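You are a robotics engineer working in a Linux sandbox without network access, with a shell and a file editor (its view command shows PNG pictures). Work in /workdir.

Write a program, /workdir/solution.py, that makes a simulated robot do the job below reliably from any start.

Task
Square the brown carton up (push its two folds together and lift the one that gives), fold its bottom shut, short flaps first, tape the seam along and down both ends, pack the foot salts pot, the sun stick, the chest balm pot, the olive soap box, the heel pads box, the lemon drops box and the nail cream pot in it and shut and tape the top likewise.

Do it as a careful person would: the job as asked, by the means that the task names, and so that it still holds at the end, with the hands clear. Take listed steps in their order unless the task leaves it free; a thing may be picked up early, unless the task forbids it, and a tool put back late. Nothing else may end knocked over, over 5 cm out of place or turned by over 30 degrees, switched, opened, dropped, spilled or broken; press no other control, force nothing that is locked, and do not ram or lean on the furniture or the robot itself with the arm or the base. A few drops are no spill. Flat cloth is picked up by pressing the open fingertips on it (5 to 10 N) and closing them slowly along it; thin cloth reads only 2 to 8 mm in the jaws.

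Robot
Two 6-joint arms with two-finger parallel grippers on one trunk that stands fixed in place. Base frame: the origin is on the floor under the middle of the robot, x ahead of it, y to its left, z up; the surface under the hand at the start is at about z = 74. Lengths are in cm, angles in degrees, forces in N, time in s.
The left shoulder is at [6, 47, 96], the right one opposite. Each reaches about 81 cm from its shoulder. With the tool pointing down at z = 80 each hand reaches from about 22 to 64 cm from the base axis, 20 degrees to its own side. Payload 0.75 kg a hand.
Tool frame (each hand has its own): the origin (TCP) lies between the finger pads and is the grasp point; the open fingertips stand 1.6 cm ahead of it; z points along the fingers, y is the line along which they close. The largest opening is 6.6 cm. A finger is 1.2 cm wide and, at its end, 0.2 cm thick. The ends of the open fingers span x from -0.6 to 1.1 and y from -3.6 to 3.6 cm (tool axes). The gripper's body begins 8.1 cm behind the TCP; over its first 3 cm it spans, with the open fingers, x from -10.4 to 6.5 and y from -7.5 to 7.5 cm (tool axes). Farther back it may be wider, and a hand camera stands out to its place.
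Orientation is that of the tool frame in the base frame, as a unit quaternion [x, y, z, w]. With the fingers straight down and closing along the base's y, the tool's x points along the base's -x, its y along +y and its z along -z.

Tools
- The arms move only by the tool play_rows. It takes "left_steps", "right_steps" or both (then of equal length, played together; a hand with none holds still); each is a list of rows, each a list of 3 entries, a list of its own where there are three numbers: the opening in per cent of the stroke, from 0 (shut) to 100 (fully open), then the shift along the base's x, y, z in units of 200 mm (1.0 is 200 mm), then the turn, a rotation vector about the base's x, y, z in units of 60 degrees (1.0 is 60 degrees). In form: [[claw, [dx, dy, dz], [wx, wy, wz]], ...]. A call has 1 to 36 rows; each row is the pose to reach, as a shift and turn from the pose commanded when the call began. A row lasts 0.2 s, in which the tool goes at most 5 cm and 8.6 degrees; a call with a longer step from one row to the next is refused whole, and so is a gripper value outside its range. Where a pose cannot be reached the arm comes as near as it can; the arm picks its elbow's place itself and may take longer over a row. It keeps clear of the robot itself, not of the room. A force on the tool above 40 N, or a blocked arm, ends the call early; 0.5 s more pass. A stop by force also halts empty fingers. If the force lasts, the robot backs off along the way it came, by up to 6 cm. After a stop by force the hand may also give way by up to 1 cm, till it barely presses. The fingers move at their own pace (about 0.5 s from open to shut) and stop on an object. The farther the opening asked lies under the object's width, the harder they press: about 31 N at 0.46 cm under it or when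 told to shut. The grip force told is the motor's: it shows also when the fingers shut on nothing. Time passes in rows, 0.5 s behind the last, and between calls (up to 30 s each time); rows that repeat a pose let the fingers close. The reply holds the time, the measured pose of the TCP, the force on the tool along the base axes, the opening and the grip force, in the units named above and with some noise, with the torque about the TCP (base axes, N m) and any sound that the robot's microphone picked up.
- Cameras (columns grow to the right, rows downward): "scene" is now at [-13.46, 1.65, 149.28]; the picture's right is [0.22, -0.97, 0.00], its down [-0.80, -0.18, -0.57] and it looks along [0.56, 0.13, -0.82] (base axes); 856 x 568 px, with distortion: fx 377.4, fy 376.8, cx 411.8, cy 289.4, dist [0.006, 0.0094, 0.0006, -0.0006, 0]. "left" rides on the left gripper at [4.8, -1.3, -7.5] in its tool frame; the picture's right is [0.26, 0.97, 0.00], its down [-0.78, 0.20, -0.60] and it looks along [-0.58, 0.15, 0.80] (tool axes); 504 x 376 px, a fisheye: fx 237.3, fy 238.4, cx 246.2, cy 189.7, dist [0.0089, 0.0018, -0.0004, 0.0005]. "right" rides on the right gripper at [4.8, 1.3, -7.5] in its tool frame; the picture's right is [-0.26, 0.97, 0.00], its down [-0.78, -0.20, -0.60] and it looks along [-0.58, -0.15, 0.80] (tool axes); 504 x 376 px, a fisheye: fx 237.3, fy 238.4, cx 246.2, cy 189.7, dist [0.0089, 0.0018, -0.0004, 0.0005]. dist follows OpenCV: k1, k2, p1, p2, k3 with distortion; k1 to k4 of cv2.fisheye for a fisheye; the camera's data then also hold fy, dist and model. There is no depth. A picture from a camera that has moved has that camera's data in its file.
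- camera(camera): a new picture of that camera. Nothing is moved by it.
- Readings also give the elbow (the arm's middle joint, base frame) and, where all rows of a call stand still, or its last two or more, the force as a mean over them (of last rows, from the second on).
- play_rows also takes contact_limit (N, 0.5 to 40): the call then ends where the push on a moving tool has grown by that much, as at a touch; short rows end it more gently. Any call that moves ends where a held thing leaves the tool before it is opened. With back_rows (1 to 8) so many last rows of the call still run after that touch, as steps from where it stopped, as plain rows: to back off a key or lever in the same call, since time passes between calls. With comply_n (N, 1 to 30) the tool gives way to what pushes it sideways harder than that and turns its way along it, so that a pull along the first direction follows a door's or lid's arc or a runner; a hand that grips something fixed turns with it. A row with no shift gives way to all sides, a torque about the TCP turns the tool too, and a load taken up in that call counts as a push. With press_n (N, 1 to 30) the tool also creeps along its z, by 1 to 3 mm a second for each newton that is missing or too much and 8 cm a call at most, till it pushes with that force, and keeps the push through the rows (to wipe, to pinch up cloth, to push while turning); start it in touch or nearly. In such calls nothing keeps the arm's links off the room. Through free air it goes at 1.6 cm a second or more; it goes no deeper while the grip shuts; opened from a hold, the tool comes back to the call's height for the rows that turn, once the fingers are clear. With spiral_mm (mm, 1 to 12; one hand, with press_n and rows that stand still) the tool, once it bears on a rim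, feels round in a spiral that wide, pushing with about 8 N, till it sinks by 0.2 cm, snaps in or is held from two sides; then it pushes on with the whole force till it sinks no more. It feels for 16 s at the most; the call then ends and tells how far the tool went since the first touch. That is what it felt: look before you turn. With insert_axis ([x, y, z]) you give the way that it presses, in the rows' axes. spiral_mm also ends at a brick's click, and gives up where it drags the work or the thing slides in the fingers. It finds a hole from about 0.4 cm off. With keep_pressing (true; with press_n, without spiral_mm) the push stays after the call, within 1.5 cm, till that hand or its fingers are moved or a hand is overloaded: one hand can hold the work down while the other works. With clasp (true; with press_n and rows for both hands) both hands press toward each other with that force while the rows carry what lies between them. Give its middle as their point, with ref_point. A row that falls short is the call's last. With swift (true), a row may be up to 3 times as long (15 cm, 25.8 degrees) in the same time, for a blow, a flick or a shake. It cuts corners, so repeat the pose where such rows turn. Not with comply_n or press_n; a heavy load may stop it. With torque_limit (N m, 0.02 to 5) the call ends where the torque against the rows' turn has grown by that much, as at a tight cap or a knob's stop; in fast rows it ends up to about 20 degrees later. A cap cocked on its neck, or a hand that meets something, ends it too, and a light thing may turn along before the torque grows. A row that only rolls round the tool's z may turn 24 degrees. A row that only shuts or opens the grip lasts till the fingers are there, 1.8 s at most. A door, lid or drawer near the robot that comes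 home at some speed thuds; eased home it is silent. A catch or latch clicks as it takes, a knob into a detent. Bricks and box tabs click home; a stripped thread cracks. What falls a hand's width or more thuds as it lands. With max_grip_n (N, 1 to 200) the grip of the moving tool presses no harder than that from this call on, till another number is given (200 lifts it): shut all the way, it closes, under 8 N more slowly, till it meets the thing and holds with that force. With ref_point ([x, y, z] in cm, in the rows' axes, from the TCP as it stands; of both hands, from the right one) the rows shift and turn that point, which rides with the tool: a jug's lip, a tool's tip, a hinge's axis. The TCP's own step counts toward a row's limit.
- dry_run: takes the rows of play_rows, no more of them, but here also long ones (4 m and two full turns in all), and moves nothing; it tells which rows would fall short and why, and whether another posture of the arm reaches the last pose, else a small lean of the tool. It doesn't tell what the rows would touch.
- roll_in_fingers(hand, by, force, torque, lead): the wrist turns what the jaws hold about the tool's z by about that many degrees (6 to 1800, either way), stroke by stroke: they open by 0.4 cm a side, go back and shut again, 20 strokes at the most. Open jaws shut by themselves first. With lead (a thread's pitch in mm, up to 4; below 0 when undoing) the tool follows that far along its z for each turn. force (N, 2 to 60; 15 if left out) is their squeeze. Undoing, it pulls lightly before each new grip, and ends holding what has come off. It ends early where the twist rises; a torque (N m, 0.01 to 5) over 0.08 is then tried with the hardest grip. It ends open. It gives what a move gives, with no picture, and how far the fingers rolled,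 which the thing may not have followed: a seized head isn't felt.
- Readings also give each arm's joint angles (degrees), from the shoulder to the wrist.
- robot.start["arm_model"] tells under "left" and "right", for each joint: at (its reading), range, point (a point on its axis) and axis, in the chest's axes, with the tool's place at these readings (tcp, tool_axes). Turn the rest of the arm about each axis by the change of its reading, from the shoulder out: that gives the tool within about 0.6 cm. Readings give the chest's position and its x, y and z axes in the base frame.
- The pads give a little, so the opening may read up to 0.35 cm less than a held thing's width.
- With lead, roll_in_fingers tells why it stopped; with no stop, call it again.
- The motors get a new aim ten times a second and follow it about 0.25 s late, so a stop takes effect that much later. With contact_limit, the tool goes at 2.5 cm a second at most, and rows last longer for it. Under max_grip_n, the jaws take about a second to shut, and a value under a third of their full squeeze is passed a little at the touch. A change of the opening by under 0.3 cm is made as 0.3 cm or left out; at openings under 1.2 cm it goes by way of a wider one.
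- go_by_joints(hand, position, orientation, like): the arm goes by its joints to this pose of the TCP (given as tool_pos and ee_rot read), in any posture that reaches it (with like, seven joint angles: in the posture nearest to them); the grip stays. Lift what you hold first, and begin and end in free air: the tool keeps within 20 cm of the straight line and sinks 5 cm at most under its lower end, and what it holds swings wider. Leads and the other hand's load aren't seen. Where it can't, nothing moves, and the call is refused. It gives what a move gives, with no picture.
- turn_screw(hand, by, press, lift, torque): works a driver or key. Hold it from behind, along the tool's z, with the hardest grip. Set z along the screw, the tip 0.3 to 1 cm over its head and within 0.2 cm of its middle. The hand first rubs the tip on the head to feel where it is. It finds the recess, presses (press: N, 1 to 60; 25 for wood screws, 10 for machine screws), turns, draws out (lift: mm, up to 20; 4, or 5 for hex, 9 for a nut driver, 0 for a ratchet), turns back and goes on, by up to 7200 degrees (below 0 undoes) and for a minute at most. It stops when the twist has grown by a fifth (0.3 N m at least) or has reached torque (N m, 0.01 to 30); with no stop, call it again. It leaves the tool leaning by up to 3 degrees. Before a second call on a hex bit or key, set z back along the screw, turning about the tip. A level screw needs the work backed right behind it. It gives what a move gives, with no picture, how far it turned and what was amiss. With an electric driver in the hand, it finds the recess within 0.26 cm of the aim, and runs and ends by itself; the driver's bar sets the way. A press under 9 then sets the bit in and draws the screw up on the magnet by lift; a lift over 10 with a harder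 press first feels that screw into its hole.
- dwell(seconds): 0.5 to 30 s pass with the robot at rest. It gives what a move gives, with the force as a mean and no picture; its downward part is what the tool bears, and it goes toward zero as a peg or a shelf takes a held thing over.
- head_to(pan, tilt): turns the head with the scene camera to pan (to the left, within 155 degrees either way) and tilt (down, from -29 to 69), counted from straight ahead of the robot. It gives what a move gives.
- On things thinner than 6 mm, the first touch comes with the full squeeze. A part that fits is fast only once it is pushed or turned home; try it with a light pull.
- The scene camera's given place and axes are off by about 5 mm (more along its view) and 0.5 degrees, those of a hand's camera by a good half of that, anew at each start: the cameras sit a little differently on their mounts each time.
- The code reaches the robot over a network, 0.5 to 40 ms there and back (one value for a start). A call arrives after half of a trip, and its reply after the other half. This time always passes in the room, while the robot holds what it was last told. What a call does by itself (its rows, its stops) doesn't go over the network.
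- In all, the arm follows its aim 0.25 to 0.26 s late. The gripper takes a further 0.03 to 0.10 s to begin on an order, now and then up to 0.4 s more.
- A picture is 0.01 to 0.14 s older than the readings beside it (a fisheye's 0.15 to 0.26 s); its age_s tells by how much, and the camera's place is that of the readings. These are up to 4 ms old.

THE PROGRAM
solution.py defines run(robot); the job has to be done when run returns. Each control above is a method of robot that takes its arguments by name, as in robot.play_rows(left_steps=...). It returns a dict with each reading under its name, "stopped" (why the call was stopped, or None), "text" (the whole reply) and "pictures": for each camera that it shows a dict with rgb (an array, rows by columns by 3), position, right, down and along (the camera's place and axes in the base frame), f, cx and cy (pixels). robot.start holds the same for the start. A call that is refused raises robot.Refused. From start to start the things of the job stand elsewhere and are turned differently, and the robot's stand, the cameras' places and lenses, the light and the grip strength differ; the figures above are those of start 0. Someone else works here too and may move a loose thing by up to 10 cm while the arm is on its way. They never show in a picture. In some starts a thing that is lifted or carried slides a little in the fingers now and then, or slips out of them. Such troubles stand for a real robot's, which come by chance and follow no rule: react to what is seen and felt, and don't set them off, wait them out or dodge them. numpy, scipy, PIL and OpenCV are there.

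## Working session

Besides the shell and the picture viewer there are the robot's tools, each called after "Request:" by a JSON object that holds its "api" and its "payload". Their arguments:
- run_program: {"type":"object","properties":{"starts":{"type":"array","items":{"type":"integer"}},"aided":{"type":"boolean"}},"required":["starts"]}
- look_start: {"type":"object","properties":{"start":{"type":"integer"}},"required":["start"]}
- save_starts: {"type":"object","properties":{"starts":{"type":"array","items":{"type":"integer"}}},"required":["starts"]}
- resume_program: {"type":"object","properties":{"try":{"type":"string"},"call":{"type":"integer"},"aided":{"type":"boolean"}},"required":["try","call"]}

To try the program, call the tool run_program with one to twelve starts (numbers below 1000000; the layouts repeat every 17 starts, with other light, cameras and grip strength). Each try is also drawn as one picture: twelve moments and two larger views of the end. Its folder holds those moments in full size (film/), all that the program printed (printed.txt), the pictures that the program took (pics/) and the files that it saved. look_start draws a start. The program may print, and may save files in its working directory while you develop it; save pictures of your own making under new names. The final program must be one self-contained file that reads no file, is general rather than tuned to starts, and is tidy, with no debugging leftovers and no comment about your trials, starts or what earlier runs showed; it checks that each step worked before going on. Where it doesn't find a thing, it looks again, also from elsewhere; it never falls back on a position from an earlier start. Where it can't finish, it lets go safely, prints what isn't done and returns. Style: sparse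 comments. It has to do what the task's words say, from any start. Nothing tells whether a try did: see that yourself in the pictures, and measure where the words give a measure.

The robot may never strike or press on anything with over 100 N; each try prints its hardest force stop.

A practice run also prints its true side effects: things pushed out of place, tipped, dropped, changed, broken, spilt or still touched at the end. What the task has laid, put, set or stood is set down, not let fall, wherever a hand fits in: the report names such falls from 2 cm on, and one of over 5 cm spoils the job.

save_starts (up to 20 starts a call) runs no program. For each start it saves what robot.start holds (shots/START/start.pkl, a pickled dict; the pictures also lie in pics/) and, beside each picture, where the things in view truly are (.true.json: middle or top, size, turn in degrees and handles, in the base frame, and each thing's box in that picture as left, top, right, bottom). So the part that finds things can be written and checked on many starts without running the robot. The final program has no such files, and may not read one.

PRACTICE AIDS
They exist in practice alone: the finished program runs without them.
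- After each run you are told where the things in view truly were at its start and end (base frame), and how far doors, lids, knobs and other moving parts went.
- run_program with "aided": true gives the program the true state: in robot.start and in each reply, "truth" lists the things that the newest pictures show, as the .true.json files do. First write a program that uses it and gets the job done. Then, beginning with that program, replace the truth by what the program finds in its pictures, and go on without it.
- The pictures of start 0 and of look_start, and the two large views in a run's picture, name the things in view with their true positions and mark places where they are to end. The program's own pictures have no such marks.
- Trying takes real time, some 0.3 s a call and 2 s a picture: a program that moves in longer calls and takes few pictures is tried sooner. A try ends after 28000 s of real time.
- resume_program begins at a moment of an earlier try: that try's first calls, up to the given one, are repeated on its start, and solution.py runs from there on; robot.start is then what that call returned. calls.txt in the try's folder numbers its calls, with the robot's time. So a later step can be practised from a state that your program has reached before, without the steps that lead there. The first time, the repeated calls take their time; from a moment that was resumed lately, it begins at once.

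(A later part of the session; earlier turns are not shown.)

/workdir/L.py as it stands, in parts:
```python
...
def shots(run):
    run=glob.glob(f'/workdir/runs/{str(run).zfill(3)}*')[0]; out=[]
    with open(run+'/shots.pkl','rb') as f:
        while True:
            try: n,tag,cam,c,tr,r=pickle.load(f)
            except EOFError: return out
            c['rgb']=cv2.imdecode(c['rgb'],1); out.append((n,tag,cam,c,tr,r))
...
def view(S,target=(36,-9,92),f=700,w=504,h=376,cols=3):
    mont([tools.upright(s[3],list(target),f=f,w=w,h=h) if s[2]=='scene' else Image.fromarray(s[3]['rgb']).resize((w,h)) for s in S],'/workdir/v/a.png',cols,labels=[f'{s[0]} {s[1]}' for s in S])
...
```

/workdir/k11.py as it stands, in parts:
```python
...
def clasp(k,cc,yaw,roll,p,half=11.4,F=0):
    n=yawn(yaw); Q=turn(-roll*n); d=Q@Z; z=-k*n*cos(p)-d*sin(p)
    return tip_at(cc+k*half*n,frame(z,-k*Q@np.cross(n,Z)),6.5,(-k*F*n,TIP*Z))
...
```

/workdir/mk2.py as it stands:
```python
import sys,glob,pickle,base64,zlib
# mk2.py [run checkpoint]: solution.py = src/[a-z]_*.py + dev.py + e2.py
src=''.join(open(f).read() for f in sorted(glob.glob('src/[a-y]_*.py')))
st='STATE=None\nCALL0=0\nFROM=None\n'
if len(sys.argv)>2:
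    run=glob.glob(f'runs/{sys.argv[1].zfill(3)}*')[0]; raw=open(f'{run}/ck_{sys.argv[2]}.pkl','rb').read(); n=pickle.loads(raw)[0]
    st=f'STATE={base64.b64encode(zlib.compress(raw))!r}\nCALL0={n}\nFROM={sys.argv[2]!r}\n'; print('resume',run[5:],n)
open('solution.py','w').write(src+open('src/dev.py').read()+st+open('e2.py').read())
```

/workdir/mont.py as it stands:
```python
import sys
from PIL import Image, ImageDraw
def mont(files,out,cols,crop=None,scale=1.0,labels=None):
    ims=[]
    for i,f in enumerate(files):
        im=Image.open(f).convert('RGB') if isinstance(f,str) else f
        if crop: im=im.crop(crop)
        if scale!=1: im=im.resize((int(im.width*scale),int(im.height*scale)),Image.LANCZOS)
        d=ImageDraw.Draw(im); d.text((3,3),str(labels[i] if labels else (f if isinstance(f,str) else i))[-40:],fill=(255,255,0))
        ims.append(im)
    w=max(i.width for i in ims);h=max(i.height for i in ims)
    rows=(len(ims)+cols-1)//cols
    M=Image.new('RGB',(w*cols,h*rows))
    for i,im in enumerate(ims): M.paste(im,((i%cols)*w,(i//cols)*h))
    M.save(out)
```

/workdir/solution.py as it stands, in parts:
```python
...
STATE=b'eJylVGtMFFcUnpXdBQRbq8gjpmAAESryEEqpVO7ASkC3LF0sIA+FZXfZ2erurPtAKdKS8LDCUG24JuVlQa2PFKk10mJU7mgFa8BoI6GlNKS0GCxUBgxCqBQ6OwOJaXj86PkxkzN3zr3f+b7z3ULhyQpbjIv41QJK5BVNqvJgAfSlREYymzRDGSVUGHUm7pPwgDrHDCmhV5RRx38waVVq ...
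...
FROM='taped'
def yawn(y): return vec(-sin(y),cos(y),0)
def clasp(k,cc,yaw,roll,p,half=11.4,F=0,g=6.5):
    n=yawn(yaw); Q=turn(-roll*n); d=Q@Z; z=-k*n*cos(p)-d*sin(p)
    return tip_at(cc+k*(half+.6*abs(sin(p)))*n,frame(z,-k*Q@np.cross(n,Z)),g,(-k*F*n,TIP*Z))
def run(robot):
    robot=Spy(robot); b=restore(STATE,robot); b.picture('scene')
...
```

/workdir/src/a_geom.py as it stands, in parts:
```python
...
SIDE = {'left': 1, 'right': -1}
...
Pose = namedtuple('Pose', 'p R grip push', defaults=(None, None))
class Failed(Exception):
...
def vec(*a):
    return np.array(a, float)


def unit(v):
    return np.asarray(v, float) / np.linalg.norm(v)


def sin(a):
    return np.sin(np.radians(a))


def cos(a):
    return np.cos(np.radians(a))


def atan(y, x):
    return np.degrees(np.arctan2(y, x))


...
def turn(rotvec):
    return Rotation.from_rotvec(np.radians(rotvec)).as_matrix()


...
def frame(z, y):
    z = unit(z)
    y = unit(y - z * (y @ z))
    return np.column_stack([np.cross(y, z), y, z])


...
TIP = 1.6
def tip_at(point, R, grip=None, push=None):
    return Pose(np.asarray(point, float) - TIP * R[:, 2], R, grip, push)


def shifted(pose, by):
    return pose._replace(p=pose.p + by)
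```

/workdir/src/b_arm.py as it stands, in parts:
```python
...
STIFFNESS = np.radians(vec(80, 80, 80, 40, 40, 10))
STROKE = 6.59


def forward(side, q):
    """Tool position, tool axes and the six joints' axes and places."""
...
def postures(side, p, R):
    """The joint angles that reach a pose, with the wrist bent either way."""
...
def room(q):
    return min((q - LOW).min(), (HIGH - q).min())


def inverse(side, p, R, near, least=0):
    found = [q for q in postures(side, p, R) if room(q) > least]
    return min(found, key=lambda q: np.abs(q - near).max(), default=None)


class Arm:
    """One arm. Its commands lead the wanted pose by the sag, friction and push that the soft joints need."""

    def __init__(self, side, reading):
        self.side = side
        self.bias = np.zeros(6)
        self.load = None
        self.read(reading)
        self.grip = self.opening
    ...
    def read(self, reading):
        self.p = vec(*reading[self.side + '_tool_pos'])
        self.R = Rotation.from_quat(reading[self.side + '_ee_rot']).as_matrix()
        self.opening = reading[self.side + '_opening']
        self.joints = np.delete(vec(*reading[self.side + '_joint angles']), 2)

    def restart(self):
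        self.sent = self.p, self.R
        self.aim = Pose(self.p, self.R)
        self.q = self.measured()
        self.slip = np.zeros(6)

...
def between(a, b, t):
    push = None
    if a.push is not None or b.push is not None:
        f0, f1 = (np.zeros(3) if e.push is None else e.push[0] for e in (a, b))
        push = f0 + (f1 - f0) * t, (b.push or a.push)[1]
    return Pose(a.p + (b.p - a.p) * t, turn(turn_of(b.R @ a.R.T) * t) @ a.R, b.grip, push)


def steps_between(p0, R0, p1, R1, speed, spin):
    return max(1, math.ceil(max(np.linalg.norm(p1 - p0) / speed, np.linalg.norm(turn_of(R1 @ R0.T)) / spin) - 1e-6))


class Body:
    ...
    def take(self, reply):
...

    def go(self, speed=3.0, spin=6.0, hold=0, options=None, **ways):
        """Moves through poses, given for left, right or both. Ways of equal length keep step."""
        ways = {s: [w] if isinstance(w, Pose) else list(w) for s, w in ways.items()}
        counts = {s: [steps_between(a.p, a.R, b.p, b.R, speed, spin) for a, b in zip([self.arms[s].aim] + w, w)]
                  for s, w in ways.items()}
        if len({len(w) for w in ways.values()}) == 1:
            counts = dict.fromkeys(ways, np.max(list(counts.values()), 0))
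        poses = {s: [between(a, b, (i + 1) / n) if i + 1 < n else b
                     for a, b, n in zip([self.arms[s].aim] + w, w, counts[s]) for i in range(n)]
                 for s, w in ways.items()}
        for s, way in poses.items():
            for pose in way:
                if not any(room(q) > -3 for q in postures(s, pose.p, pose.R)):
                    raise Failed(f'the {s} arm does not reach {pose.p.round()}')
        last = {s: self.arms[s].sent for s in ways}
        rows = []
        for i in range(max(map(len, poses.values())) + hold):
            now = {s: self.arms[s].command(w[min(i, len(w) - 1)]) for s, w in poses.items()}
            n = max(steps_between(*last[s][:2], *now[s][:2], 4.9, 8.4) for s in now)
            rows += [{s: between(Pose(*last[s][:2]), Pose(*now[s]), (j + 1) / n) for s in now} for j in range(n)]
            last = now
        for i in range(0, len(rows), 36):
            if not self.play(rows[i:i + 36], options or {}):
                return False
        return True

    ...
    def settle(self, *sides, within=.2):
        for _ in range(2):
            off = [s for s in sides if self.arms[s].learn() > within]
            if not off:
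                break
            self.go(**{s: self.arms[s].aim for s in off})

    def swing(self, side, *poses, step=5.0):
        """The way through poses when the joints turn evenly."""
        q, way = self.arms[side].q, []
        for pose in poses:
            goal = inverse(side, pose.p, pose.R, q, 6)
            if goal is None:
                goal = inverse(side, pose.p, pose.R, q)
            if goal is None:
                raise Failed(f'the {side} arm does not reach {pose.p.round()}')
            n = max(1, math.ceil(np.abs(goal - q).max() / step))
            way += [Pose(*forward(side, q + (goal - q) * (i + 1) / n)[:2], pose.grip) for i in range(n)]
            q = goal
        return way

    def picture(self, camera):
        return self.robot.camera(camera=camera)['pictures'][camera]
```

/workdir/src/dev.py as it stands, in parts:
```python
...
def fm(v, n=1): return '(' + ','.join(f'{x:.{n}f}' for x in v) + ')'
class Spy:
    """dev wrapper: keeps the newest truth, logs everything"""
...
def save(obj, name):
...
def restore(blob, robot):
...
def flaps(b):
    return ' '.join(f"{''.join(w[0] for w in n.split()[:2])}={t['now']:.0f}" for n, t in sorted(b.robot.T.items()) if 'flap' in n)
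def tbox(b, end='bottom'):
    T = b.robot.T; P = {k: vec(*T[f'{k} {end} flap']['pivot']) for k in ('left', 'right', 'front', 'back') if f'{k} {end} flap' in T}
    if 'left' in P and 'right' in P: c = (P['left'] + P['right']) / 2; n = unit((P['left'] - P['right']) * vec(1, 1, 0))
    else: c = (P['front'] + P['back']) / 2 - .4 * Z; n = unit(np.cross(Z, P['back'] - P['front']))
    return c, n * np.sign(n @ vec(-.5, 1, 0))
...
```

```bash
cd /workdir; python3 - <<'E'
s=open('src/b_arm.py').read()
a=s.index("    def swing(self, side"); b=s.index("    def picture(self")
s=s[:a]+'''    def swing(self, side, pose, ahead=()):
        """The way to a pose when the joints turn evenly, into the posture that suits the poses ahead."""
        start = self.arms[side].q
        options = [(min(leeway(side, q, ahead), 15) - np.abs(q - start).max() / 40, q)
                   for q in postures(side, pose.p, pose.R) if room(q) > 0]
        if not options:
            raise Failed(f'the {side} arm does not reach {pose.p.round()}')
        goal = max(options, key=lambda option: option[0])[1]
        n = max(1, math.ceil(np.abs(goal - start).max() / 8))
        while True:
            way = [Pose(*forward(side, q)[:2], pose.grip) for q in np.linspace(start, goal, n + 1)]
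            if all(steps_between(a.p, a.R, b.p, b.R, SPEED, SPIN) == 1 for a, b in zip(way, way[1:])):
                return way[1:]
            n += 1

'''+s[b:]
s=s.replace("def go(self, speed=3.0, spin=6.0,","def go(self, speed=SPEED, spin=SPIN,")
s=s.replace("STROKE = 6.59\n","STROKE = 6.59\nSPEED, SPIN = 3.5, 7.5\n")
s=s.replace('''class Arm:''','''def leeway(side, q, way):
    """How far the joints stay from their ends, and from a sudden flip, along poses that follow the posture q."""
    least = room(q)
    here = Pose(*forward(side, q)[:2])
    for pose in way:
        n = steps_between(here.p, here.R, pose.p, pose.R, SPEED, SPIN)
        for i in range(n):
            step = between(here, pose, (i + 1) / n)
            following = inverse(side, step.p, step.R, q, -180)
            if following is None:
                return -99
            least, q = min(least, room(following), 60 - np.abs(following - q).max()), following
        here = pose
    return least


class Arm:''')
open('src/b_arm.py','w').write(s)
E
cat > e2.py <<'E'
def yawn(y): return vec(-sin(y),cos(y),0)
def boxpath(cc0,cc1,yaw0,yaw1,a0,a1,h=1.5,N=19):
    out=[]
    for t in np.linspace(0,1,N):
        yaw=yaw0+(yaw1-yaw0)*t; a=a0+(a1-a0)*t; n=yawn(yaw); B=turn(-a*n)@np.column_stack([n,np.cross(n,Z),Z])
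        c=cc0+(cc1-cc0)*t; c[2]=74.9+8.85*abs(cos(a))+7.7*abs(sin(a))+h; out.append((c,B))
    return out
def grip(c,B,i,r,p,sy,g=0):
    n,m,u=B.T; return tip_at(c+(11.2-i)*n+7.7*m-(1.45+r)*u,frame(-n*cos(p)-u*sin(p),sy*m),g)
def spread(H,o,th,r=5.8,tilt=20,inside=0):
    R=frame(-Z*cos(tilt)-o*sin(tilt),np.cross(Z,o)); return tip_at(H+r*(o*sin(th)+Z*cos(th))-inside*o,R,0)
def run(robot):
    robot=Spy(robot); b=restore(STATE,robot); b.picture('scene')
    def rep(tag,cam=None):
        b.picture('scene'); t=robot.T.get('brown carton',{}); print(robot.n,tag,[fm(a.p-a.aim.p) for a in (b.left,b.right)],b.left.opening,flaps(b),t.get('centre'),t.get('yaw'),t.get('tilt'),*b.sounds); b.sounds=[]
        if cam: b.picture(cam)
    if FROM=='taped':
        c,n=tbox(b); m=np.cross(n,Z); yaw=atan(-n[0],n[1])
        H=lambda up,F=0:tip_at(c-7*n+2*m+up*Z,frame(-Z*cos(15)+unit(vec(1,1,0))*sin(15),vec(-1,1,0)),4,(-F*Z,TIP*Z))
        to=c+3*m+2*X
        P=boxpath(c,to,yaw,45,0,90); P0=boxpath(c,c,yaw,yaw,0,0,0,1)[0]
        G=lambda i,g:grip(*P0,i,4.5,28,1,g)
        way=[grip(cc,B,2.8,4.5,28,1) for cc,B in P]
        b.go(right=shifted(b.right.aim,8*Z)); b.go(right=b.swing('right',H(8)),left=b.swing('left',shifted(G(-2,3.6),12*Z),[G(-2,3.6)]+way))
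        b.go(right=H(2),left=shifted(G(-1.5,3.6),2*Z)); b.settle('left','right'); b.go(right=H(.4,9),left=G(-1.5,3.6),speed=1); rep('ready','left')
        b.go(left=G(2.8,3.6),speed=.8,hold=1); rep('in','left'); b.go(left=G(2.8,0),hold=3); rep('shut')
        b.go(right=[H(2),shifted(H(8),-15*Y)]); b.go(left=way[:1],speed=1); rep('lift')
        b.go(left=way[1:10]); rep(45); b.go(left=way[10:]); rep(90)
        cc,B=P[-1]; cc=cc-1.5*Z; b.go(left=grip(cc,B,2.8,4.5,28,1),speed=.7); b.go(left=grip(cc,B,2.8,4.5,28,1,3),hold=2); b.go(left=grip(cc,B,-3,4.5,28,1,3)); rep('free','left')
        b.note=cc; save(b,'lying')
    cc=b.note; end=vec(39,-8,0)
    P=boxpath(cc,end,45,45,90,180); P0=boxpath(cc,cc,45,45,90,90,0,1)[0]
    way=[grip(c,B,6,3.5,-50,-1) for c,B in P]; G=lambda back,g:shifted(grip(*P0,6,3.5,-50,-1,g),-back*grip(*P0,6,3.5,-50,-1).R[:,2])
    b.go(left=shifted(b.left.aim,vec(0,6,8))); b.go(left=b.swing('left',shifted(G(10,4),6*Z),[G(0,4)]+way)); b.go(left=G(8,4)); b.settle('left'); rep('ready','left')
    b.go(left=G(0,4),speed=1.5); b.go(left=G(0,0),hold=3); rep('shut'); b.go(left=way[:10]); rep(135); b.go(left=way[10:]); rep(180)
    b.go(left=shifted(way[-1],-1.5*Z),speed=.7); b.go(left=b.left.aim._replace(grip=3),hold=2); b.go(left=shifted(b.left.aim,-9*b.left.R[:,2])); rep('up','left'); save(b,'turned')
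E
python3 mk2.py 52 taped
```

```text
resume 052_start3 272
```

Request:
{"api": "resume_program", "payload": {"try": "052_start3", "call": 272, "aided": true}}

```text
start 3: the program ran to its end; ended at 490 s after 41 calls; force stops 1, the hardest at 40 N; side effects: none; picture: runs/056_start3/film.png
truly, at the start (base frame, cm): foot salts pot middle [63.8, 16.5, 77.7], turned -75.0 degrees; brown carton inside top [36.1, 1.3, 82.7], turned -88.0 degrees; sun stick middle [45.9, -31.3, 78.8], turned -70.0 degrees; chest balm pot middle [45.6, 22.1, 77.0], turned -33.0 degrees; olive soap box middle [37.2, 29.0, 78.6], turned -160.0 degrees; heel pads box middle [58.2, -21.8, 78.4], turned 118.0 degrees; lemon drops box middle [31.8, -27.7, 77.9], turned 34.0 degrees; nail cream pot middle [31.4, 22.3, 77.4], turned 12.0 degrees; brown carton back bottom flap middle [32.2, -13.8, 76.0], turned to 0.0 degrees (shut 90.0, open 0.0); brown carton back wall middle [41.1, -13.5, 76.0], turned to 178.0 degrees (shut 90.0, open 0.0); packing board middle [40.8, -6.1, 74.4], turned -88.0 degrees; brown carton front bottom flap middle [31.7, 1.2, 75.1], turned to 0.0 degrees (shut 90.0, open 0.0); brown carton back top flap middle [50.0, -13.3, 76.0], turned to 0.0 degrees (shut 90.0, open 0.0); brown carton left bottom flap middle [32.0, 4.7, 75.7], turned to 0.0 degrees (shut 90.0, open 0.0); brown carton left wall middle [40.5, 4.9, 75.7], turned to 2.0 degrees (shut 90.0, open 0.0); brown carton front top flap middle [49.5, 1.7, 75.1], turned to 0.0 degrees (shut 90.0, open 0.0)
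truly, at the end (base frame, cm): brown carton middle [33.1, -15.7, 87.5], turned -44.0 degrees; foot salts pot middle [63.8, 16.5, 77.7], turned -75.0 degrees; brown carton inside top [38.4, -10.1, 92.0], turned -44.0 degrees; sun stick middle [46.0, -32.1, 78.8], turned -70.0 degrees; chest balm pot middle [46.4, 21.0, 77.0], turned -30.0 degrees; olive soap box middle [37.5, 28.2, 78.6], turned -160.0 degrees; heel pads box middle [58.4, -22.7, 78.4], turned 118.0 degrees; lemon drops box middle [32.0, -28.7, 77.9], turned 32.0 degrees; nail cream pot middle [31.7, 21.5, 77.4], turned 11.0 degrees; brown carton left bottom flap middle [33.1, -5.4, 92.2], turned to 90.0 degrees (shut 90.0, open 0.0); brown carton left wall middle [30.5, -2.6, 87.5], turned to 87.4 degrees (shut 90.0, open 0.0); brown carton front bottom flap middle [35.7, -12.9, 92.6], turned to 90.2 degrees (shut 90.0, open 0.0); brown carton back bottom flap middle [41.5, -7.8, 92.6], turned to 90.3 degrees (shut 90.0, open 0.0); brown carton left top flap middle [30.4, -2.6, 79.0], turned to -1.0 degrees (shut 90.0, open 0.0); brown carton right bottom flap middle [44.0, -15.3, 92.2], turned to 90.0 degrees (shut 90.0, open 0.0); brown carton right wall middle [46.7, -18.0, 87.5], turned to 87.4 degrees (shut 90.0, open 0.0)
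truly, parts that move: brown carton back bottom flap turns from 90 (shut) to 0 (open) degrees: 0 at the start, 0 to 90.3 on the way, 90.3 at the end; brown carton back wall turns from 90 (shut) to 0 (open) degrees: 178 at the start, 92.6 to 178 on the way, 92.6 at the end; brown carton front bottom flap turns from 90 (shut) to 0 (open) degrees: 0 at the start, 0 to 90.2 on the way, 90.2 at the end; brown carton back top flap turns from 90 (shut) to 0 (open) degrees: 0 at the start, 0 to 10.8 on the way, 6.6 at the end; brown carton left bottom flap turns from 90 (shut) to 0 (open) degrees: 0 at the start, 0 to 90 on the way, 90 at the end; brown carton left wall turns from 90 (shut) to 0 (open) degrees: 2 at the start, 2 to 87.4 on the way, 87.4 at the end; brown carton front top flap turns from 90 (shut) to 0 (open) degrees: 0 at the start, 0 to 18.7 on the way, 14.7 at the end; brown carton right wall turns from 90 (shut) to 0 (open) degrees: 87.4 at the start, 87.4 to 87.4 on the way, 87.4 at the end
STOP 276 stopped in row 3 (left hand): the force on the tool passed its limit at 40 N (th
278 ready ['(-0.1,1.1,-0.4)', '(-0.1,0.1,0.4)'] 3.6 bb=90 fb=90 lb=90 lt=0 [34.6, -15.1, 87.5] -31.0 90
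281 in ['(-2.3,0.7,-1.4)', '(0.2,-0.2,0.4)'] 3.59 bb=90 bt=11 fb=90 lt=3 [34.7, -15.1, 87.5] -33.0 90
284 shut ['(-1.9,0.9,-1.4)', '(0.3,-0.3,0.3)'] 0.0 bb=90 bt=11 fb=90 lt=3 [34.8, -15.1, 87.5] -33.0 90
287 lift ['(-0.2,1.2,-0.8)', '(0.5,0.0,1.5)'] 0.0 bt=7 ft=0 lb=90 lt=2 [35.0, -15.6, 87.5] -37.0 90
289 45 ['(-0.1,1.1,-1.0)', '(0.5,-0.0,1.5)'] 0.0 bb=90 bt=7 fb=90 lb=90 lt=2 [35.1, -15.6, 87.5] -37.0 90
291 90 ['(0.2,0.9,-0.7)', '(0.4,-0.0,1.5)'] 0.0 bb=90 bt=7 fb=90 lb=90 lt=2 [35.1, -15.6, 87.5] -37.0 90
295 free ['(0.3,1.0,-0.6)', '(0.4,-0.0,1.5)'] 2.99 bb=90 bt=7 lb=90 lt=2 [35.1, -15.6, 87.5] -37.0 90
SHORT 298 left hand  row 13 (row 13: the arm can't take that pose from this posture; short by 0.5 cm and 7.0 degrees)
SHORT 299 left hand  row 1 (row 1: the arm can't take that pose from this posture; short by 1.3 cm and 7.0 degrees)
300 ready ['(0.0,0.0,0.0)', '(0.0,0.0,0.0)'] 4.0 bt=7 fb=90 lb=90 lt=2 [35.1, -15.6, 87.5] -37.0 90
304 shut ['(0.4,0.1,-0.0)', '(-0.0,-0.0,0.0)'] 0.0 bb=90 bt=7 fb=90 lb=90 lt=2 [35.1, -15.6, 87.5] -37.0 90
306 135 ['(-0.0,-0.2,-1.3)', '(-0.0,-0.0,0.0)'] 0.0 bb=90 fb=90 lb=90 lt=2 [35.1, -15.6, 87.5] -37.0 90
308 180 ['(0.1,-0.5,2.9)', '(-0.1,-0.0,0.0)'] 0.0 bb=90 fb=90 ft=19 lb=90 lt=1 [33.5, -17.8, 87.1] -37.0 88
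312 up ['(0.5,0.3,-1.5)', '(-0.1,-0.0,0.1)'] 2.99 bb=90 fb=90 lb=90 lt=-1 rb=90 [33.1, -15.7, 87.5] -44.0 90
```

```bash
cd /workdir; python3 - <<'E'
from L import *
S=shots(56)
for s in S[:8]: print(s[0],s[2],s[5]['left_joint angles'],s[5]['left_tool_pos'])
view(S[1:7],target=(36,-5,84),f=800)
E
```

```text
273 scene [36.1, 12.5, 0.0, 102.9, -90.9, -43.6, -107.2] [40.2, 5.03, 104.71]
278 scene [73.9, 37.8, 0.0, 121.1, 54.1, -46.0, -22.5] [30.17, 5.31, 78.12]
279 left [73.9, 37.8, 0.0, 121.1, 54.1, -46.0, -22.5] [30.17, 5.31, 78.12]
281 scene [71.9, 40.9, 0.0, 114.1, 53.7, -40.7, -28.1] [31.58, 2.51, 77.12]
282 left [71.9, 40.9, 0.0, 114.1, 53.7, -40.7, -28.1] [31.58, 2.51, 77.12]
284 scene [71.4, 40.9, 0.0, 114.0, 53.7, -40.7, -27.5] [32.0, 2.69, 77.18]
287 scene [69.5, 38.1, 0.0, 114.0, 55.1, -39.9, -29.5] [33.68, 3.04, 79.3]
289 scene [68.6, 28.5, 0.0, 112.4, 73.4, -49.2, -92.7] [37.77, 5.67, 88.86]
```

View /workdir/v/a.png

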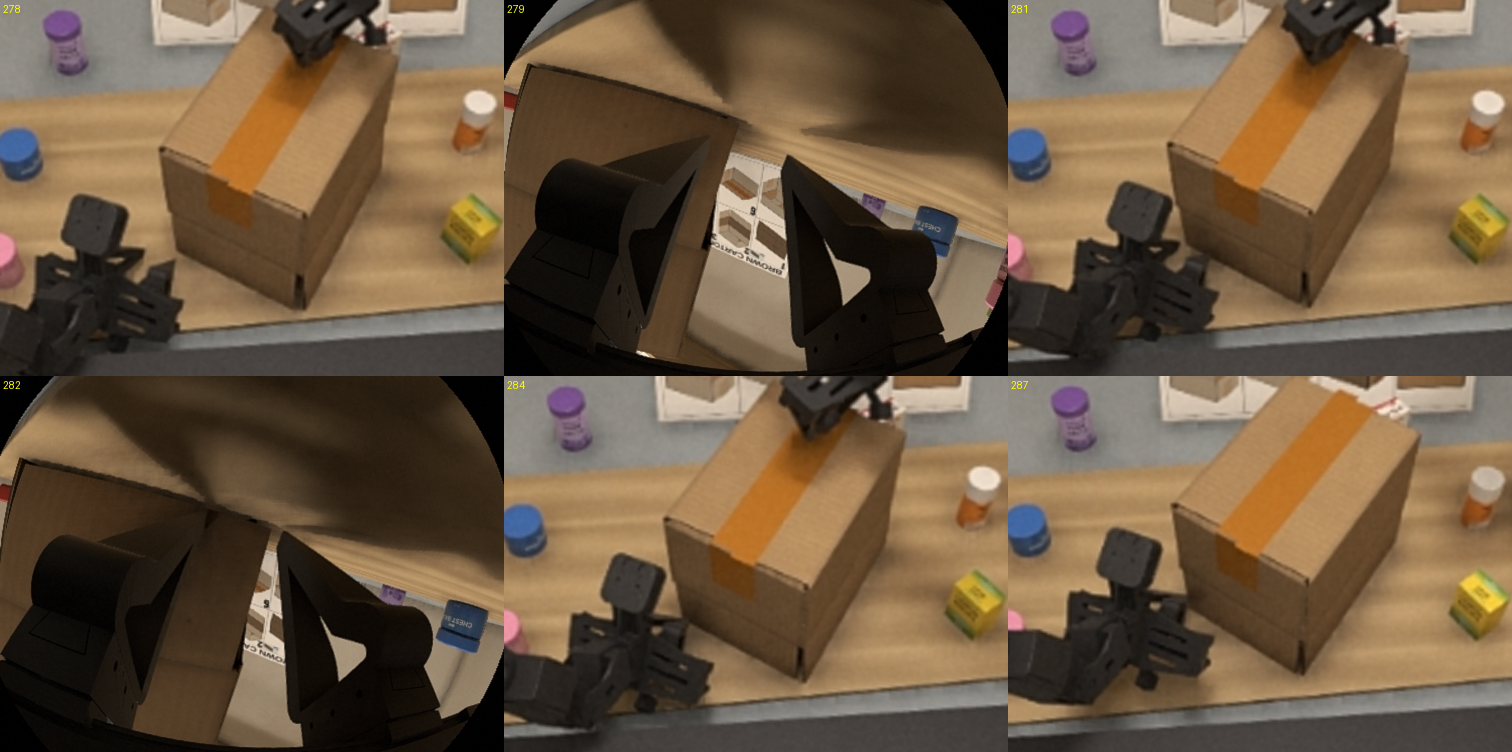

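```bash
cd /workdir; python3 - <<'E'
s=open('src/b_arm.py').read()
a=s.index("    def swing(self, side"); b=s.index("    def picture(self")
s=s[:a]+'''    def swing(self, side, pose, ahead=()):
        """Goes to a pose with the joints turning evenly, into the posture that suits the poses ahead."""
        arm = self.arms[side]
        options = [(min(leeway(side, q, ahead), 15) - np.abs(q - arm.q).max() / 40, q)
                   for q in postures(side, pose.p, pose.R) if room(q) > 0]
        if not options:
            raise Failed(f'the {side} arm does not reach {pose.p.round()}')
        goal = max(options, key=lambda option: option[0])[1]
        if goal[4] * arm.q[4] < 0 or min(abs(goal[4]), abs(arm.q[4])) < 8:
            self.take(self.robot.go_by_joints(hand=side, position=pose.p.tolist(), like=np.insert(goal, 2, 0).tolist(),
                                              orientation=Rotation.from_matrix(pose.R).as_quat().tolist()))
            arm.restart()
            arm.sent = pose.p, pose.R
            return self.go(**{side: pose})
        n = max(1, math.ceil(np.abs(goal - arm.q).max() / 8))
        while True:
            way = [Pose(*forward(side, q)[:2], pose.grip) for q in np.linspace(arm.q, goal, n + 1)]
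            if all(steps_between(a.p, a.R, b.p, b.R, SPEED, SPIN) == 1 for a, b in zip(way, way[1:])):
                return self.go(**{side: way[1:]})
            n += 1

'''+s[b:]
open('src/b_arm.py','w').write(s)
s=open('e2.py').read()
s=s.replace("def run(robot)","""def clasp(k,cc,yaw,roll,p,half=11.4,F=0,g=6.5):
    n=yawn(yaw); Q=turn(-roll*n); d=Q@Z; z=-k*n*cos(p)-d*sin(p)
    return tip_at(cc+k*(half+.6*abs(sin(p)))*n,frame(z,-k*Q@np.cross(n,Z)),g,(-k*F*n,TIP*Z))
def run(robot)""")
s=s.replace("""    if FROM=='taped':
""","""    if FROM=='taped':
        c,n=tbox(b); yaw=atan(-n[0],n[1]); cc=c-7*Z
        W=lambda cc,yaw,*a,**kw:{h:clasp(k,cc,yaw,0,58,*a,**kw) for h,k in SIDE.items()}
        for h,p in W(cc+8*Z,yaw,13).items(): b.swing(h,p)
        b.go(**W(cc,yaw,13)); b.go(**W(cc,yaw,11.4,2),speed=.7); b.go(**W(cc+vec(2,1,0),42,11.4,2),speed=.5,spin=3); b.go(**W(cc+vec(2,1,0),42,13)); b.go(**W(cc+vec(2,1,10),42,13)); rep('moved'); save(b,'moved')
    if FROM in ('taped','moved'):
""")
s=s.replace("b.go(right=shifted(b.right.aim,8*Z)); b.go(right=b.swing('right',H(8)),left=b.swing('left',shifted(G(-2,3.6),12*Z),[G(-2,3.6)]+way))","b.go(right=shifted(b.right.aim,4*Z),left=shifted(b.left.aim,vec(3,12,6))); b.swing('right',H(8)); b.swing('left',shifted(G(-5,3.6),14*Z),[G(-2,3.6)]+way)")
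s=s.replace("b.go(right=H(2),left=shifted(G(-1.5,3.6),2*Z))","b.go(right=H(2),left=[shifted(G(-2,3.6),8*Z),shifted(G(-1.5,3.6),2*Z)])")
s=s.replace("b.go(left=b.swing('left',shifted(G(10,4),6*Z),[G(0,4)]+way))","b.swing('left',shifted(G(10,4),6*Z),[G(0,4)]+way)")
open('e2.py','w').write(s)
E
python3 mk2.py 52 taped
```

```text
resume 052_start3 272
```

Request:
{"api": "resume_program", "payload": {"try": "052_start3", "call": 272, "aided": true}}

```text
start 3: the program ran to its end; ended at 507 s after 56 calls; force stops 1, the hardest at 40 N; side effects: none; picture: runs/057_start3/film.png
truly, at the start (base frame, cm): foot salts pot middle [63.8, 16.5, 77.7], turned -75.0 degrees; brown carton inside top [36.1, 1.3, 82.7], turned -88.0 degrees; sun stick middle [45.9, -31.3, 78.8], turned -70.0 degrees; chest balm pot middle [45.6, 22.1, 77.0], turned -33.0 degrees; olive soap box middle [37.2, 29.0, 78.6], turned -160.0 degrees; heel pads box middle [58.2, -21.8, 78.4], turned 118.0 degrees; lemon drops box middle [31.8, -27.7, 77.9], turned 34.0 degrees; nail cream pot middle [31.4, 22.3, 77.4], turned 12.0 degrees; brown carton back bottom flap middle [32.2, -13.8, 76.0], turned to 0.0 degrees (shut 90.0, open 0.0); brown carton back wall middle [41.1, -13.5, 76.0], turned to 178.0 degrees (shut 90.0, open 0.0); packing board middle [40.8, -6.1, 74.4], turned -88.0 degrees; brown carton front bottom flap middle [31.7, 1.2, 75.1], turned to 0.0 degrees (shut 90.0, open 0.0); brown carton back top flap middle [50.0, -13.3, 76.0], turned to 0.0 degrees (shut 90.0, open 0.0); brown carton left bottom flap middle [32.0, 4.7, 75.7], turned to 0.0 degrees (shut 90.0, open 0.0); brown carton left wall middle [40.5, 4.9, 75.7], turned to 2.0 degrees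 (shut 90.0, open 0.0); brown carton front top flap middle [49.5, 1.7, 75.1], turned to 0.0 degrees (shut 90.0, open 0.0)
truly, at the end (base frame, cm): brown carton middle [33.6, -19.1, 87.5], turned -51.0 degrees; foot salts pot middle [63.8, 16.5, 77.7], turned -75.0 degrees; brown carton inside top [39.5, -14.2, 92.0], turned -51.0 degrees; sun stick middle [46.0, -32.1, 78.8], turned -70.0 degrees; chest balm pot middle [46.4, 21.0, 77.0], turned -30.0 degrees; olive soap box middle [37.5, 28.2, 78.6], turned -160.0 degrees; heel pads box middle [58.3, -22.7, 78.4], turned 118.0 degrees; lemon drops box middle [32.0, -28.7, 77.9], turned 32.0 degrees; nail cream pot middle [31.7, 21.5, 77.4], turned 11.0 degrees; brown carton left wall middle [32.7, -5.8, 87.5], turned to 87.4 degrees (shut 90.0, open 0.0); brown carton left bottom flap middle [35.0, -8.9, 92.2], turned to 90.0 degrees (shut 90.0, open 0.0); brown carton right bottom flap middle [44.5, -20.1, 92.2], turned to 90.0 degrees (shut 90.0, open 0.0); brown carton right wall middle [46.8, -23.2, 87.5], turned to 87.4 degrees (shut 90.0, open 0.0); brown carton front bottom flap middle [36.5, -16.7, 92.6], turned to 90.1 degrees (shut 90.0, open 0.0); brown carton left top flap middle [32.7, -5.9, 79.0], turned to 1.1 degrees (shut 90.0, open 0.0); brown carton back bottom flap middle [42.9, -12.3, 92.6], turned to 90.3 degrees (shut 90.0, open 0.0)
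truly, parts that move: brown carton back bottom flap turns from 90 (shut) to 0 (open) degrees: 0 at the start, 0 to 90.3 on the way, 90.3 at the end; brown carton back wall turns from 90 (shut) to 0 (open) degrees: 178 at the start, 92.6 to 178 on the way, 92.6 at the end; brown carton front bottom flap turns from 90 (shut) to 0 (open) degrees: 0 at the start, 0 to 90.1 on the way, 90.1 at the end; brown carton back top flap turns from 90 (shut) to 0 (open) degrees: 0 at the start, 0 to 9.7 on the way, 6.3 at the end; brown carton left bottom flap turns from 90 (shut) to 0 (open) degrees: 0 at the start, 0 to 90 on the way, 90 at the end; brown carton left wall turns from 90 (shut) to 0 (open) degrees: 2 at the start, 2 to 87.4 on the way, 87.4 at the end; brown carton front top flap turns from 90 (shut) to 0 (open) degrees: 0 at the start, 0 to 18.6 on the way, 12.2 at the end; brown carton left top flap turns from 90 (shut) to 0 (open) degrees: 0 at the start, 0 to 2.6 on the way, 1.1 at the end
282 moved ['(-0.6,0.7,-1.9)', '(0.4,-0.2,0.3)'] 6.49 bb=90 fb=90 lb=90 lt=0 [32.3, -16.1, 87.5] -42.0 90
SHORT 283 left hand  row 4 (row 4: joint 6 at its end (1 is at the shoulder); short by 1.1 cm and 0.0 degrees)
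STOP 289 stopped in row 2 (right hand): the force on the tool passed its limit at 40 N (t
290 ready ['(0.0,0.0,0.0)', '(0.0,0.0,0.0)'] 3.59 bb=90 bt=10 fb=90 lt=0 [32.6, -15.8, 87.5] -42.0 90
293 in ['(-0.1,-0.2,0.8)', '(0.6,-0.7,0.1)'] 3.59 bb=90 fb=90 lb=90 lt=3 [33.7, -15.7, 87.5] -54.0 90
296 shut ['(0.0,-0.2,0.7)', '(0.2,-0.3,0.1)'] 0.0 bb=90 fb=90 lt=1 [33.7, -15.8, 87.5] -54.0 90
299 lift ['(0.2,-0.3,0.7)', '(0.5,0.0,-0.5)'] 0.0 bt=7 lb=90 lt=1 [33.7, -15.8, 87.5] -54.0 90
301 45 ['(0.1,-0.1,0.6)', '(0.4,0.0,-0.5)'] 0.0 bb=90 bt=7 lb=90 lt=1 [33.7, -15.8, 87.5] -54.0 90
303 90 ['(0.3,-0.1,0.9)', '(0.4,-0.0,-0.5)'] 0.0 bb=90 bt=6 fb=90 lb=90 lt=1 [33.7, -16.1, 87.5] -54.0 90
307 free ['(0.1,-0.6,0.8)', '(0.4,-0.0,-0.5)'] 2.99 bb=90 fb=90 lb=90 lt=1 [33.8, -16.7, 87.5] -55.0 90
315 ready ['(0.0,-0.0,-0.3)', '(0.3,-0.0,-0.5)'] 4.0 bb=90 fb=90 lb=90 lt=1 [33.8, -16.7, 87.5] -55.0 90
319 shut ['(0.1,-0.1,-0.2)', '(0.3,-0.1,-0.5)'] 0.0 bb=90 bt=6 lb=90 lt=1 [33.7, -17.4, 87.5] -53.0 90
321 135 ['(-0.1,0.0,-1.1)', '(0.3,-0.1,-0.4)'] 0.0 bb=90 fb=90 lb=90 lt=1 [33.5, -17.6, 87.5] -52.0 90
323 180 ['(-0.1,-0.7,3.1)', '(0.3,-0.1,-0.4)'] 0.0 bb=90 fb=90 ft=13 lb=90 lt=1 [32.1, -19.4, 87.4] -52.0 89
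327 up ['(0.1,0.1,-1.1)', '(0.3,-0.1,-0.4)'] 2.99 bb=90 fb=90 lb=90 lt=1 [33.6, -19.1, 87.5] -51.0 90
```

```bash
cd /workdir; python3 - <<'E'
from L import *
S=shots(57)
for s in S[:7]: print(s[0],s[2],s[5]['left_joint angles'],s[5]['left_tool_pos'],s[5]['right_joint angles'],s[5]['right_tool_pos'],s[5]['right_ft_force'])
view(S[1:7],target=(36,-5,84),f=800)
E
```

```text
273 scene [36.1, 12.5, 0.0, 102.9, -90.9, -43.6, -107.2] [40.2, 5.03, 104.71] [-1.1, 1.4, 0.0, 115.9, 0.2, 62.4, 169.5] [39.44, -47.58, 92.13] [8.7, 0.7, 0.6]
282 scene [65.4, 14.9, 0.0, 97.3, -13.1, 41.0, -157.4] [29.73, 2.42, 94.64] [21.1, 40.5, 0.0, 51.1, 28.9, 97.7, 71.0] [49.99, -19.78, 96.82] [2.5, 1.4, -4.6]
290 scene [64.5, 37.2, 0.0, 122.8, 26.1, -43.7, -9.7] [32.87, 4.7, 78.81] [40.4, 20.3, 0.0, 85.7, 1.6, 58.7, -5.1] [43.86, -14.18, 94.56] [0.2, -0.2, 1.6]
291 left [64.5, 37.2, 0.0, 122.8, 26.1, -43.7, -9.7] [32.87, 4.7, 78.81] [40.4, 20.3, 0.0, 85.7, 1.6, 58.7, -5.1] [43.86, -14.18, 94.56] [0.2, -0.2, 1.6]
293 scene [62.5, 39.8, 0.0, 113.6, 26.6, -38.1, -13.1] [35.93, 1.58, 79.33] [39.5, 20.2, 0.0, 85.7, 1.0, 58.7, -5.2] [44.47, -14.88, 94.64] [0.8, -1.5, 1.1]
294 left [62.5, 39.8, 0.0, 113.6, 26.6, -38.1, -13.1] [35.93, 1.58, 79.33] [39.5, 20.2, 0.0, 85.7, 1.0, 58.7, -5.2] [44.47, -14.88, 94.64] [0.8, -1.5, 1.1]
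296 scene [62.5, 39.8, 0.0, 113.4, 27.3, -37.8, -13.3] [36.01, 1.61, 79.29] [40.1, 20.2, 0.0, 85.7, 1.2, 58.7, -5.2] [44.11, -14.46, 94.63] [0.7, -0.9, 0.2]
```

View /workdir/v/a.png

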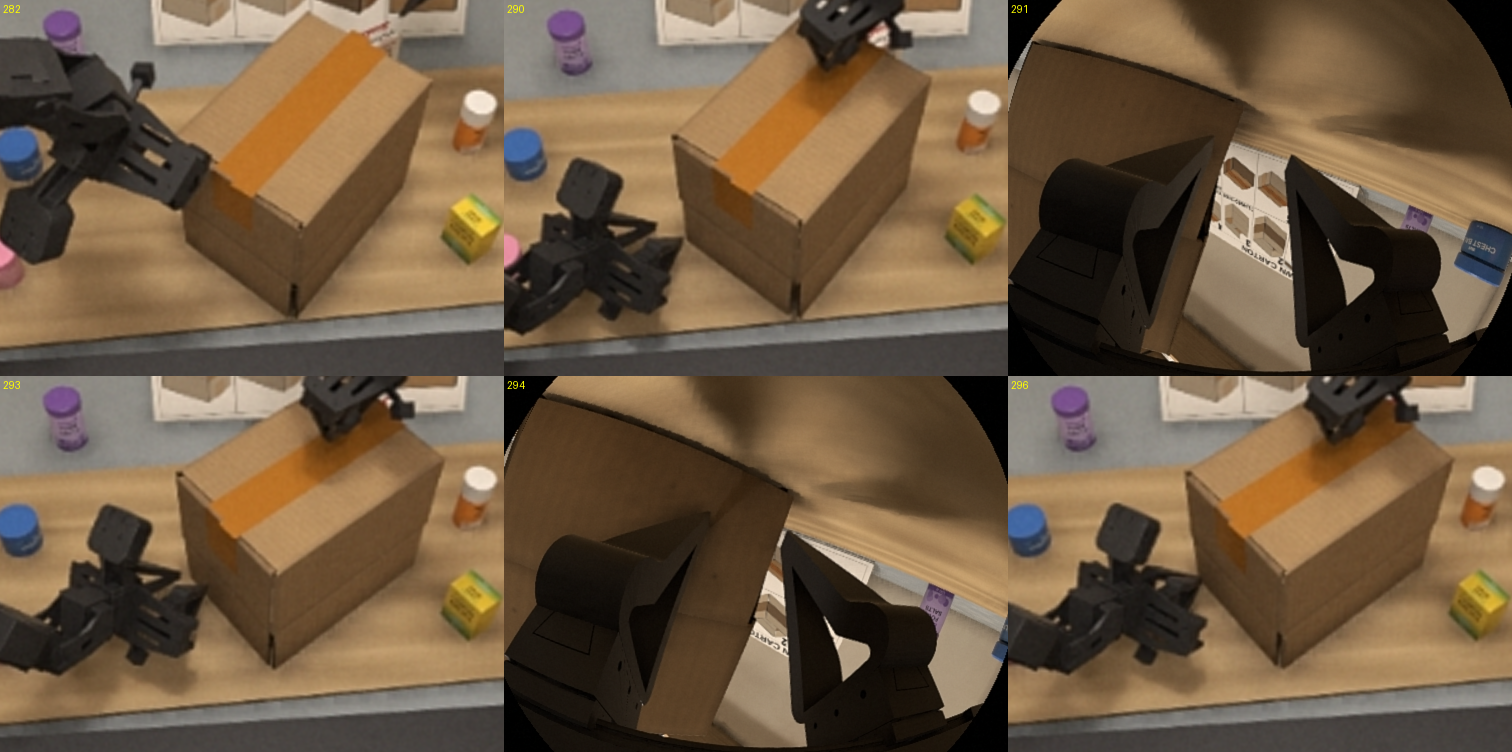

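```bash
cd /workdir; python3 - <<'E'
s=open('src/b_arm.py').read()
s=s.replace("""        counts = {s: [steps_between(a.p, a.R, b.p, b.R, speed, spin) for a, b in zip([self.arms[s].aim] + w, w)]
                  for s, w in ways.items()}""","""        counts = {s: [max(steps_between(a.p, a.R, b.p, b.R, speed, spin), math.ceil((pushing(b) - pushing(a)) / 2))
                      for a, b in zip([self.arms[s].aim] + w, w)] for s, w in ways.items()}""")
s=s.replace("def steps_between(","""def pushing(pose):
    return 0 if pose.push is None else np.linalg.norm(pose.push[0])


def steps_between(""")
s=s.replace("""        if goal[4] * arm.q[4] < 0""","""        if np.abs(goal - arm.q).max() > 30:
            arm.bias = np.zeros(6)
        if goal[4] * arm.q[4] < 0""")
open('src/b_arm.py','w').write(s)
s=open('e2.py').read()
s=s.replace("b.go(right=shifted(b.right.aim,4*Z),left=shifted(b.left.aim,vec(3,12,6))); b.swing('right',H(8))","b.go(right=shifted(b.right.aim,3*Z),left=shifted(b.left.aim,vec(0,3,4))); b.swing('right',H(8))")
s=s.replace("c-7*n+2*m+up*Z","c-3*n+3*m+up*Z").replace("b.go(right=H(.4,9),left=G(-1.5,3.6),speed=1)","b.go(right=[H(.8),H(.8,10)],left=G(-1.5,3.6),speed=.6)")
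s=s.replace("rep('shut')\n","rep('shut')\n        if b.left.opening<.1: return\n")
open('e2.py','w').write(s)
E
python3 mk2.py 57 moved
```

```text
resume 057_start3 282
```

Request:
{"api": "resume_program", "payload": {"try": "057_start3", "call": 282, "aided": true}}

```text
start 3: the program ran to its end; ended at 476 s after 16 calls; force stops 1, the hardest at 46 N; side effects: pk carton back bottom is still touched; picture: runs/058_start3/film.png
truly, at the start (base frame, cm): foot salts pot middle [63.8, 16.5, 77.7], turned -75.0 degrees; brown carton inside top [36.1, 1.3, 82.7], turned -88.0 degrees; sun stick middle [45.9, -31.3, 78.8], turned -70.0 degrees; chest balm pot middle [45.6, 22.1, 77.0], turned -33.0 degrees; olive soap box middle [37.2, 29.0, 78.6], turned -160.0 degrees; heel pads box middle [58.2, -21.8, 78.4], turned 118.0 degrees; lemon drops box middle [31.8, -27.7, 77.9], turned 34.0 degrees; nail cream pot middle [31.4, 22.3, 77.4], turned 12.0 degrees; brown carton back bottom flap middle [32.2, -13.8, 76.0], turned to 0.0 degrees (shut 90.0, open 0.0); brown carton back wall middle [41.1, -13.5, 76.0], turned to 178.0 degrees (shut 90.0, open 0.0); packing board middle [40.8, -6.1, 74.4], turned -88.0 degrees; brown carton front bottom flap middle [31.7, 1.2, 75.1], turned to 0.0 degrees (shut 90.0, open 0.0); brown carton back top flap middle [50.0, -13.3, 76.0], turned to 0.0 degrees (shut 90.0, open 0.0); brown carton left bottom flap middle [32.0, 4.7, 75.7], turned to 0.0 degrees (shut 90.0, open 0.0); brown carton left wall middle [40.5, 4.9, 75.7], turned to 2.0 degrees (shut 90.0, open 0.0); brown carton front top flap middle [49.5, 1.7, 75.1], turned to 0.0 degrees (shut 90.0, open 0.0)
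truly, at the end (base frame, cm): brown carton middle [32.9, -16.6, 87.6], turned -43.0 degrees; foot salts pot middle [63.8, 16.5, 77.7], turned -75.0 degrees; brown carton inside top [38.1, -11.0, 92.0], turned -43.0 degrees; sun stick middle [46.0, -32.1, 78.8], turned -70.0 degrees; chest balm pot middle [46.4, 21.0, 77.0], turned -30.0 degrees; olive soap box middle [37.5, 28.2, 78.6], turned -160.0 degrees; heel pads box middle [58.3, -22.7, 78.4], turned 118.0 degrees; lemon drops box middle [32.0, -28.7, 77.9], turned 32.0 degrees; nail cream pot middle [31.7, 21.5, 77.4], turned 11.0 degrees; brown carton back bottom flap middle [41.3, -8.6, 92.6], turned to 90.3 degrees (shut 90.0, open 0.0); brown carton right bottom flap middle [43.9, -16.1, 92.2], turned to 90.0 degrees (shut 90.0, open 0.0); brown carton front bottom flap middle [35.5, -13.8, 92.6], turned to 90.1 degrees (shut 90.0, open 0.0); brown carton left top flap middle [30.2, -3.6, 79.0], turned to 1.1 degrees (shut 90.0, open 0.0); brown carton back wall middle [43.8, -5.8, 87.5], turned to 92.6 degrees (shut 90.0, open 0.0); brown carton right wall middle [46.5, -18.8, 87.5], turned to 87.4 degrees (shut 90.0, open 0.0); brown carton left bottom flap middle [32.9, -6.2, 92.2], turned to 90.0 degrees (shut 90.0, open 0.0)
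truly, parts that move: brown carton back bottom flap turns from 90 (shut) to 0 (open) degrees: 0 at the start, 0 to 90.3 on the way, 90.3 at the end; brown carton back wall turns from 90 (shut) to 0 (open) degrees: 178 at the start, 92.6 to 178 on the way, 92.6 at the end; brown carton front bottom flap turns from 90 (shut) to 0 (open) degrees: 0 at the start, 0 to 90.1 on the way, 90.1 at the end; brown carton back top flap turns from 90 (shut) to 0 (open) degrees: 0 at the start, 0 to 6.9 on the way, 6.9 at the end; brown carton left bottom flap turns from 90 (shut) to 0 (open) degrees: 0 at the start, 0 to 90 on the way, 90 at the end; brown carton left wall turns from 90 (shut) to 0 (open) degrees: 2 at the start, 2 to 87.4 on the way, 87.4 at the end; brown carton front top flap turns from 90 (shut) to 0 (open) degrees: 0 at the start, 0 to 0 on the way, 0 at the end; brown carton left top flap turns from 90 (shut) to 0 (open) degrees: 0 at the start, 0 to 2.6 on the way, 1.1 at the end
292 ready ['(0.0,0.0,0.3)', '(0.2,0.0,0.0)'] 3.59 bb=90 fb=90 lb=90 lt=0 [32.4, -16.1, 87.5] -42.0 90
295 in ['(-2.1,0.4,-1.5)', '(0.8,-0.7,0.0)'] 3.57 bb=90 fb=90 lb=90 lt=3 [32.8, -16.6, 87.5] -43.0 90
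STOP 297 stopped in row 1 (right hand): the force on the tool passed its limit at 46 N (t
298 shut ['(0.0,0.0,0.0)', '(0.0,0.0,0.0)'] 0.0 bb=90 bt=7 fb=90 lb=90 lt=1 [32.9, -16.6, 87.6] -43.0 90
```

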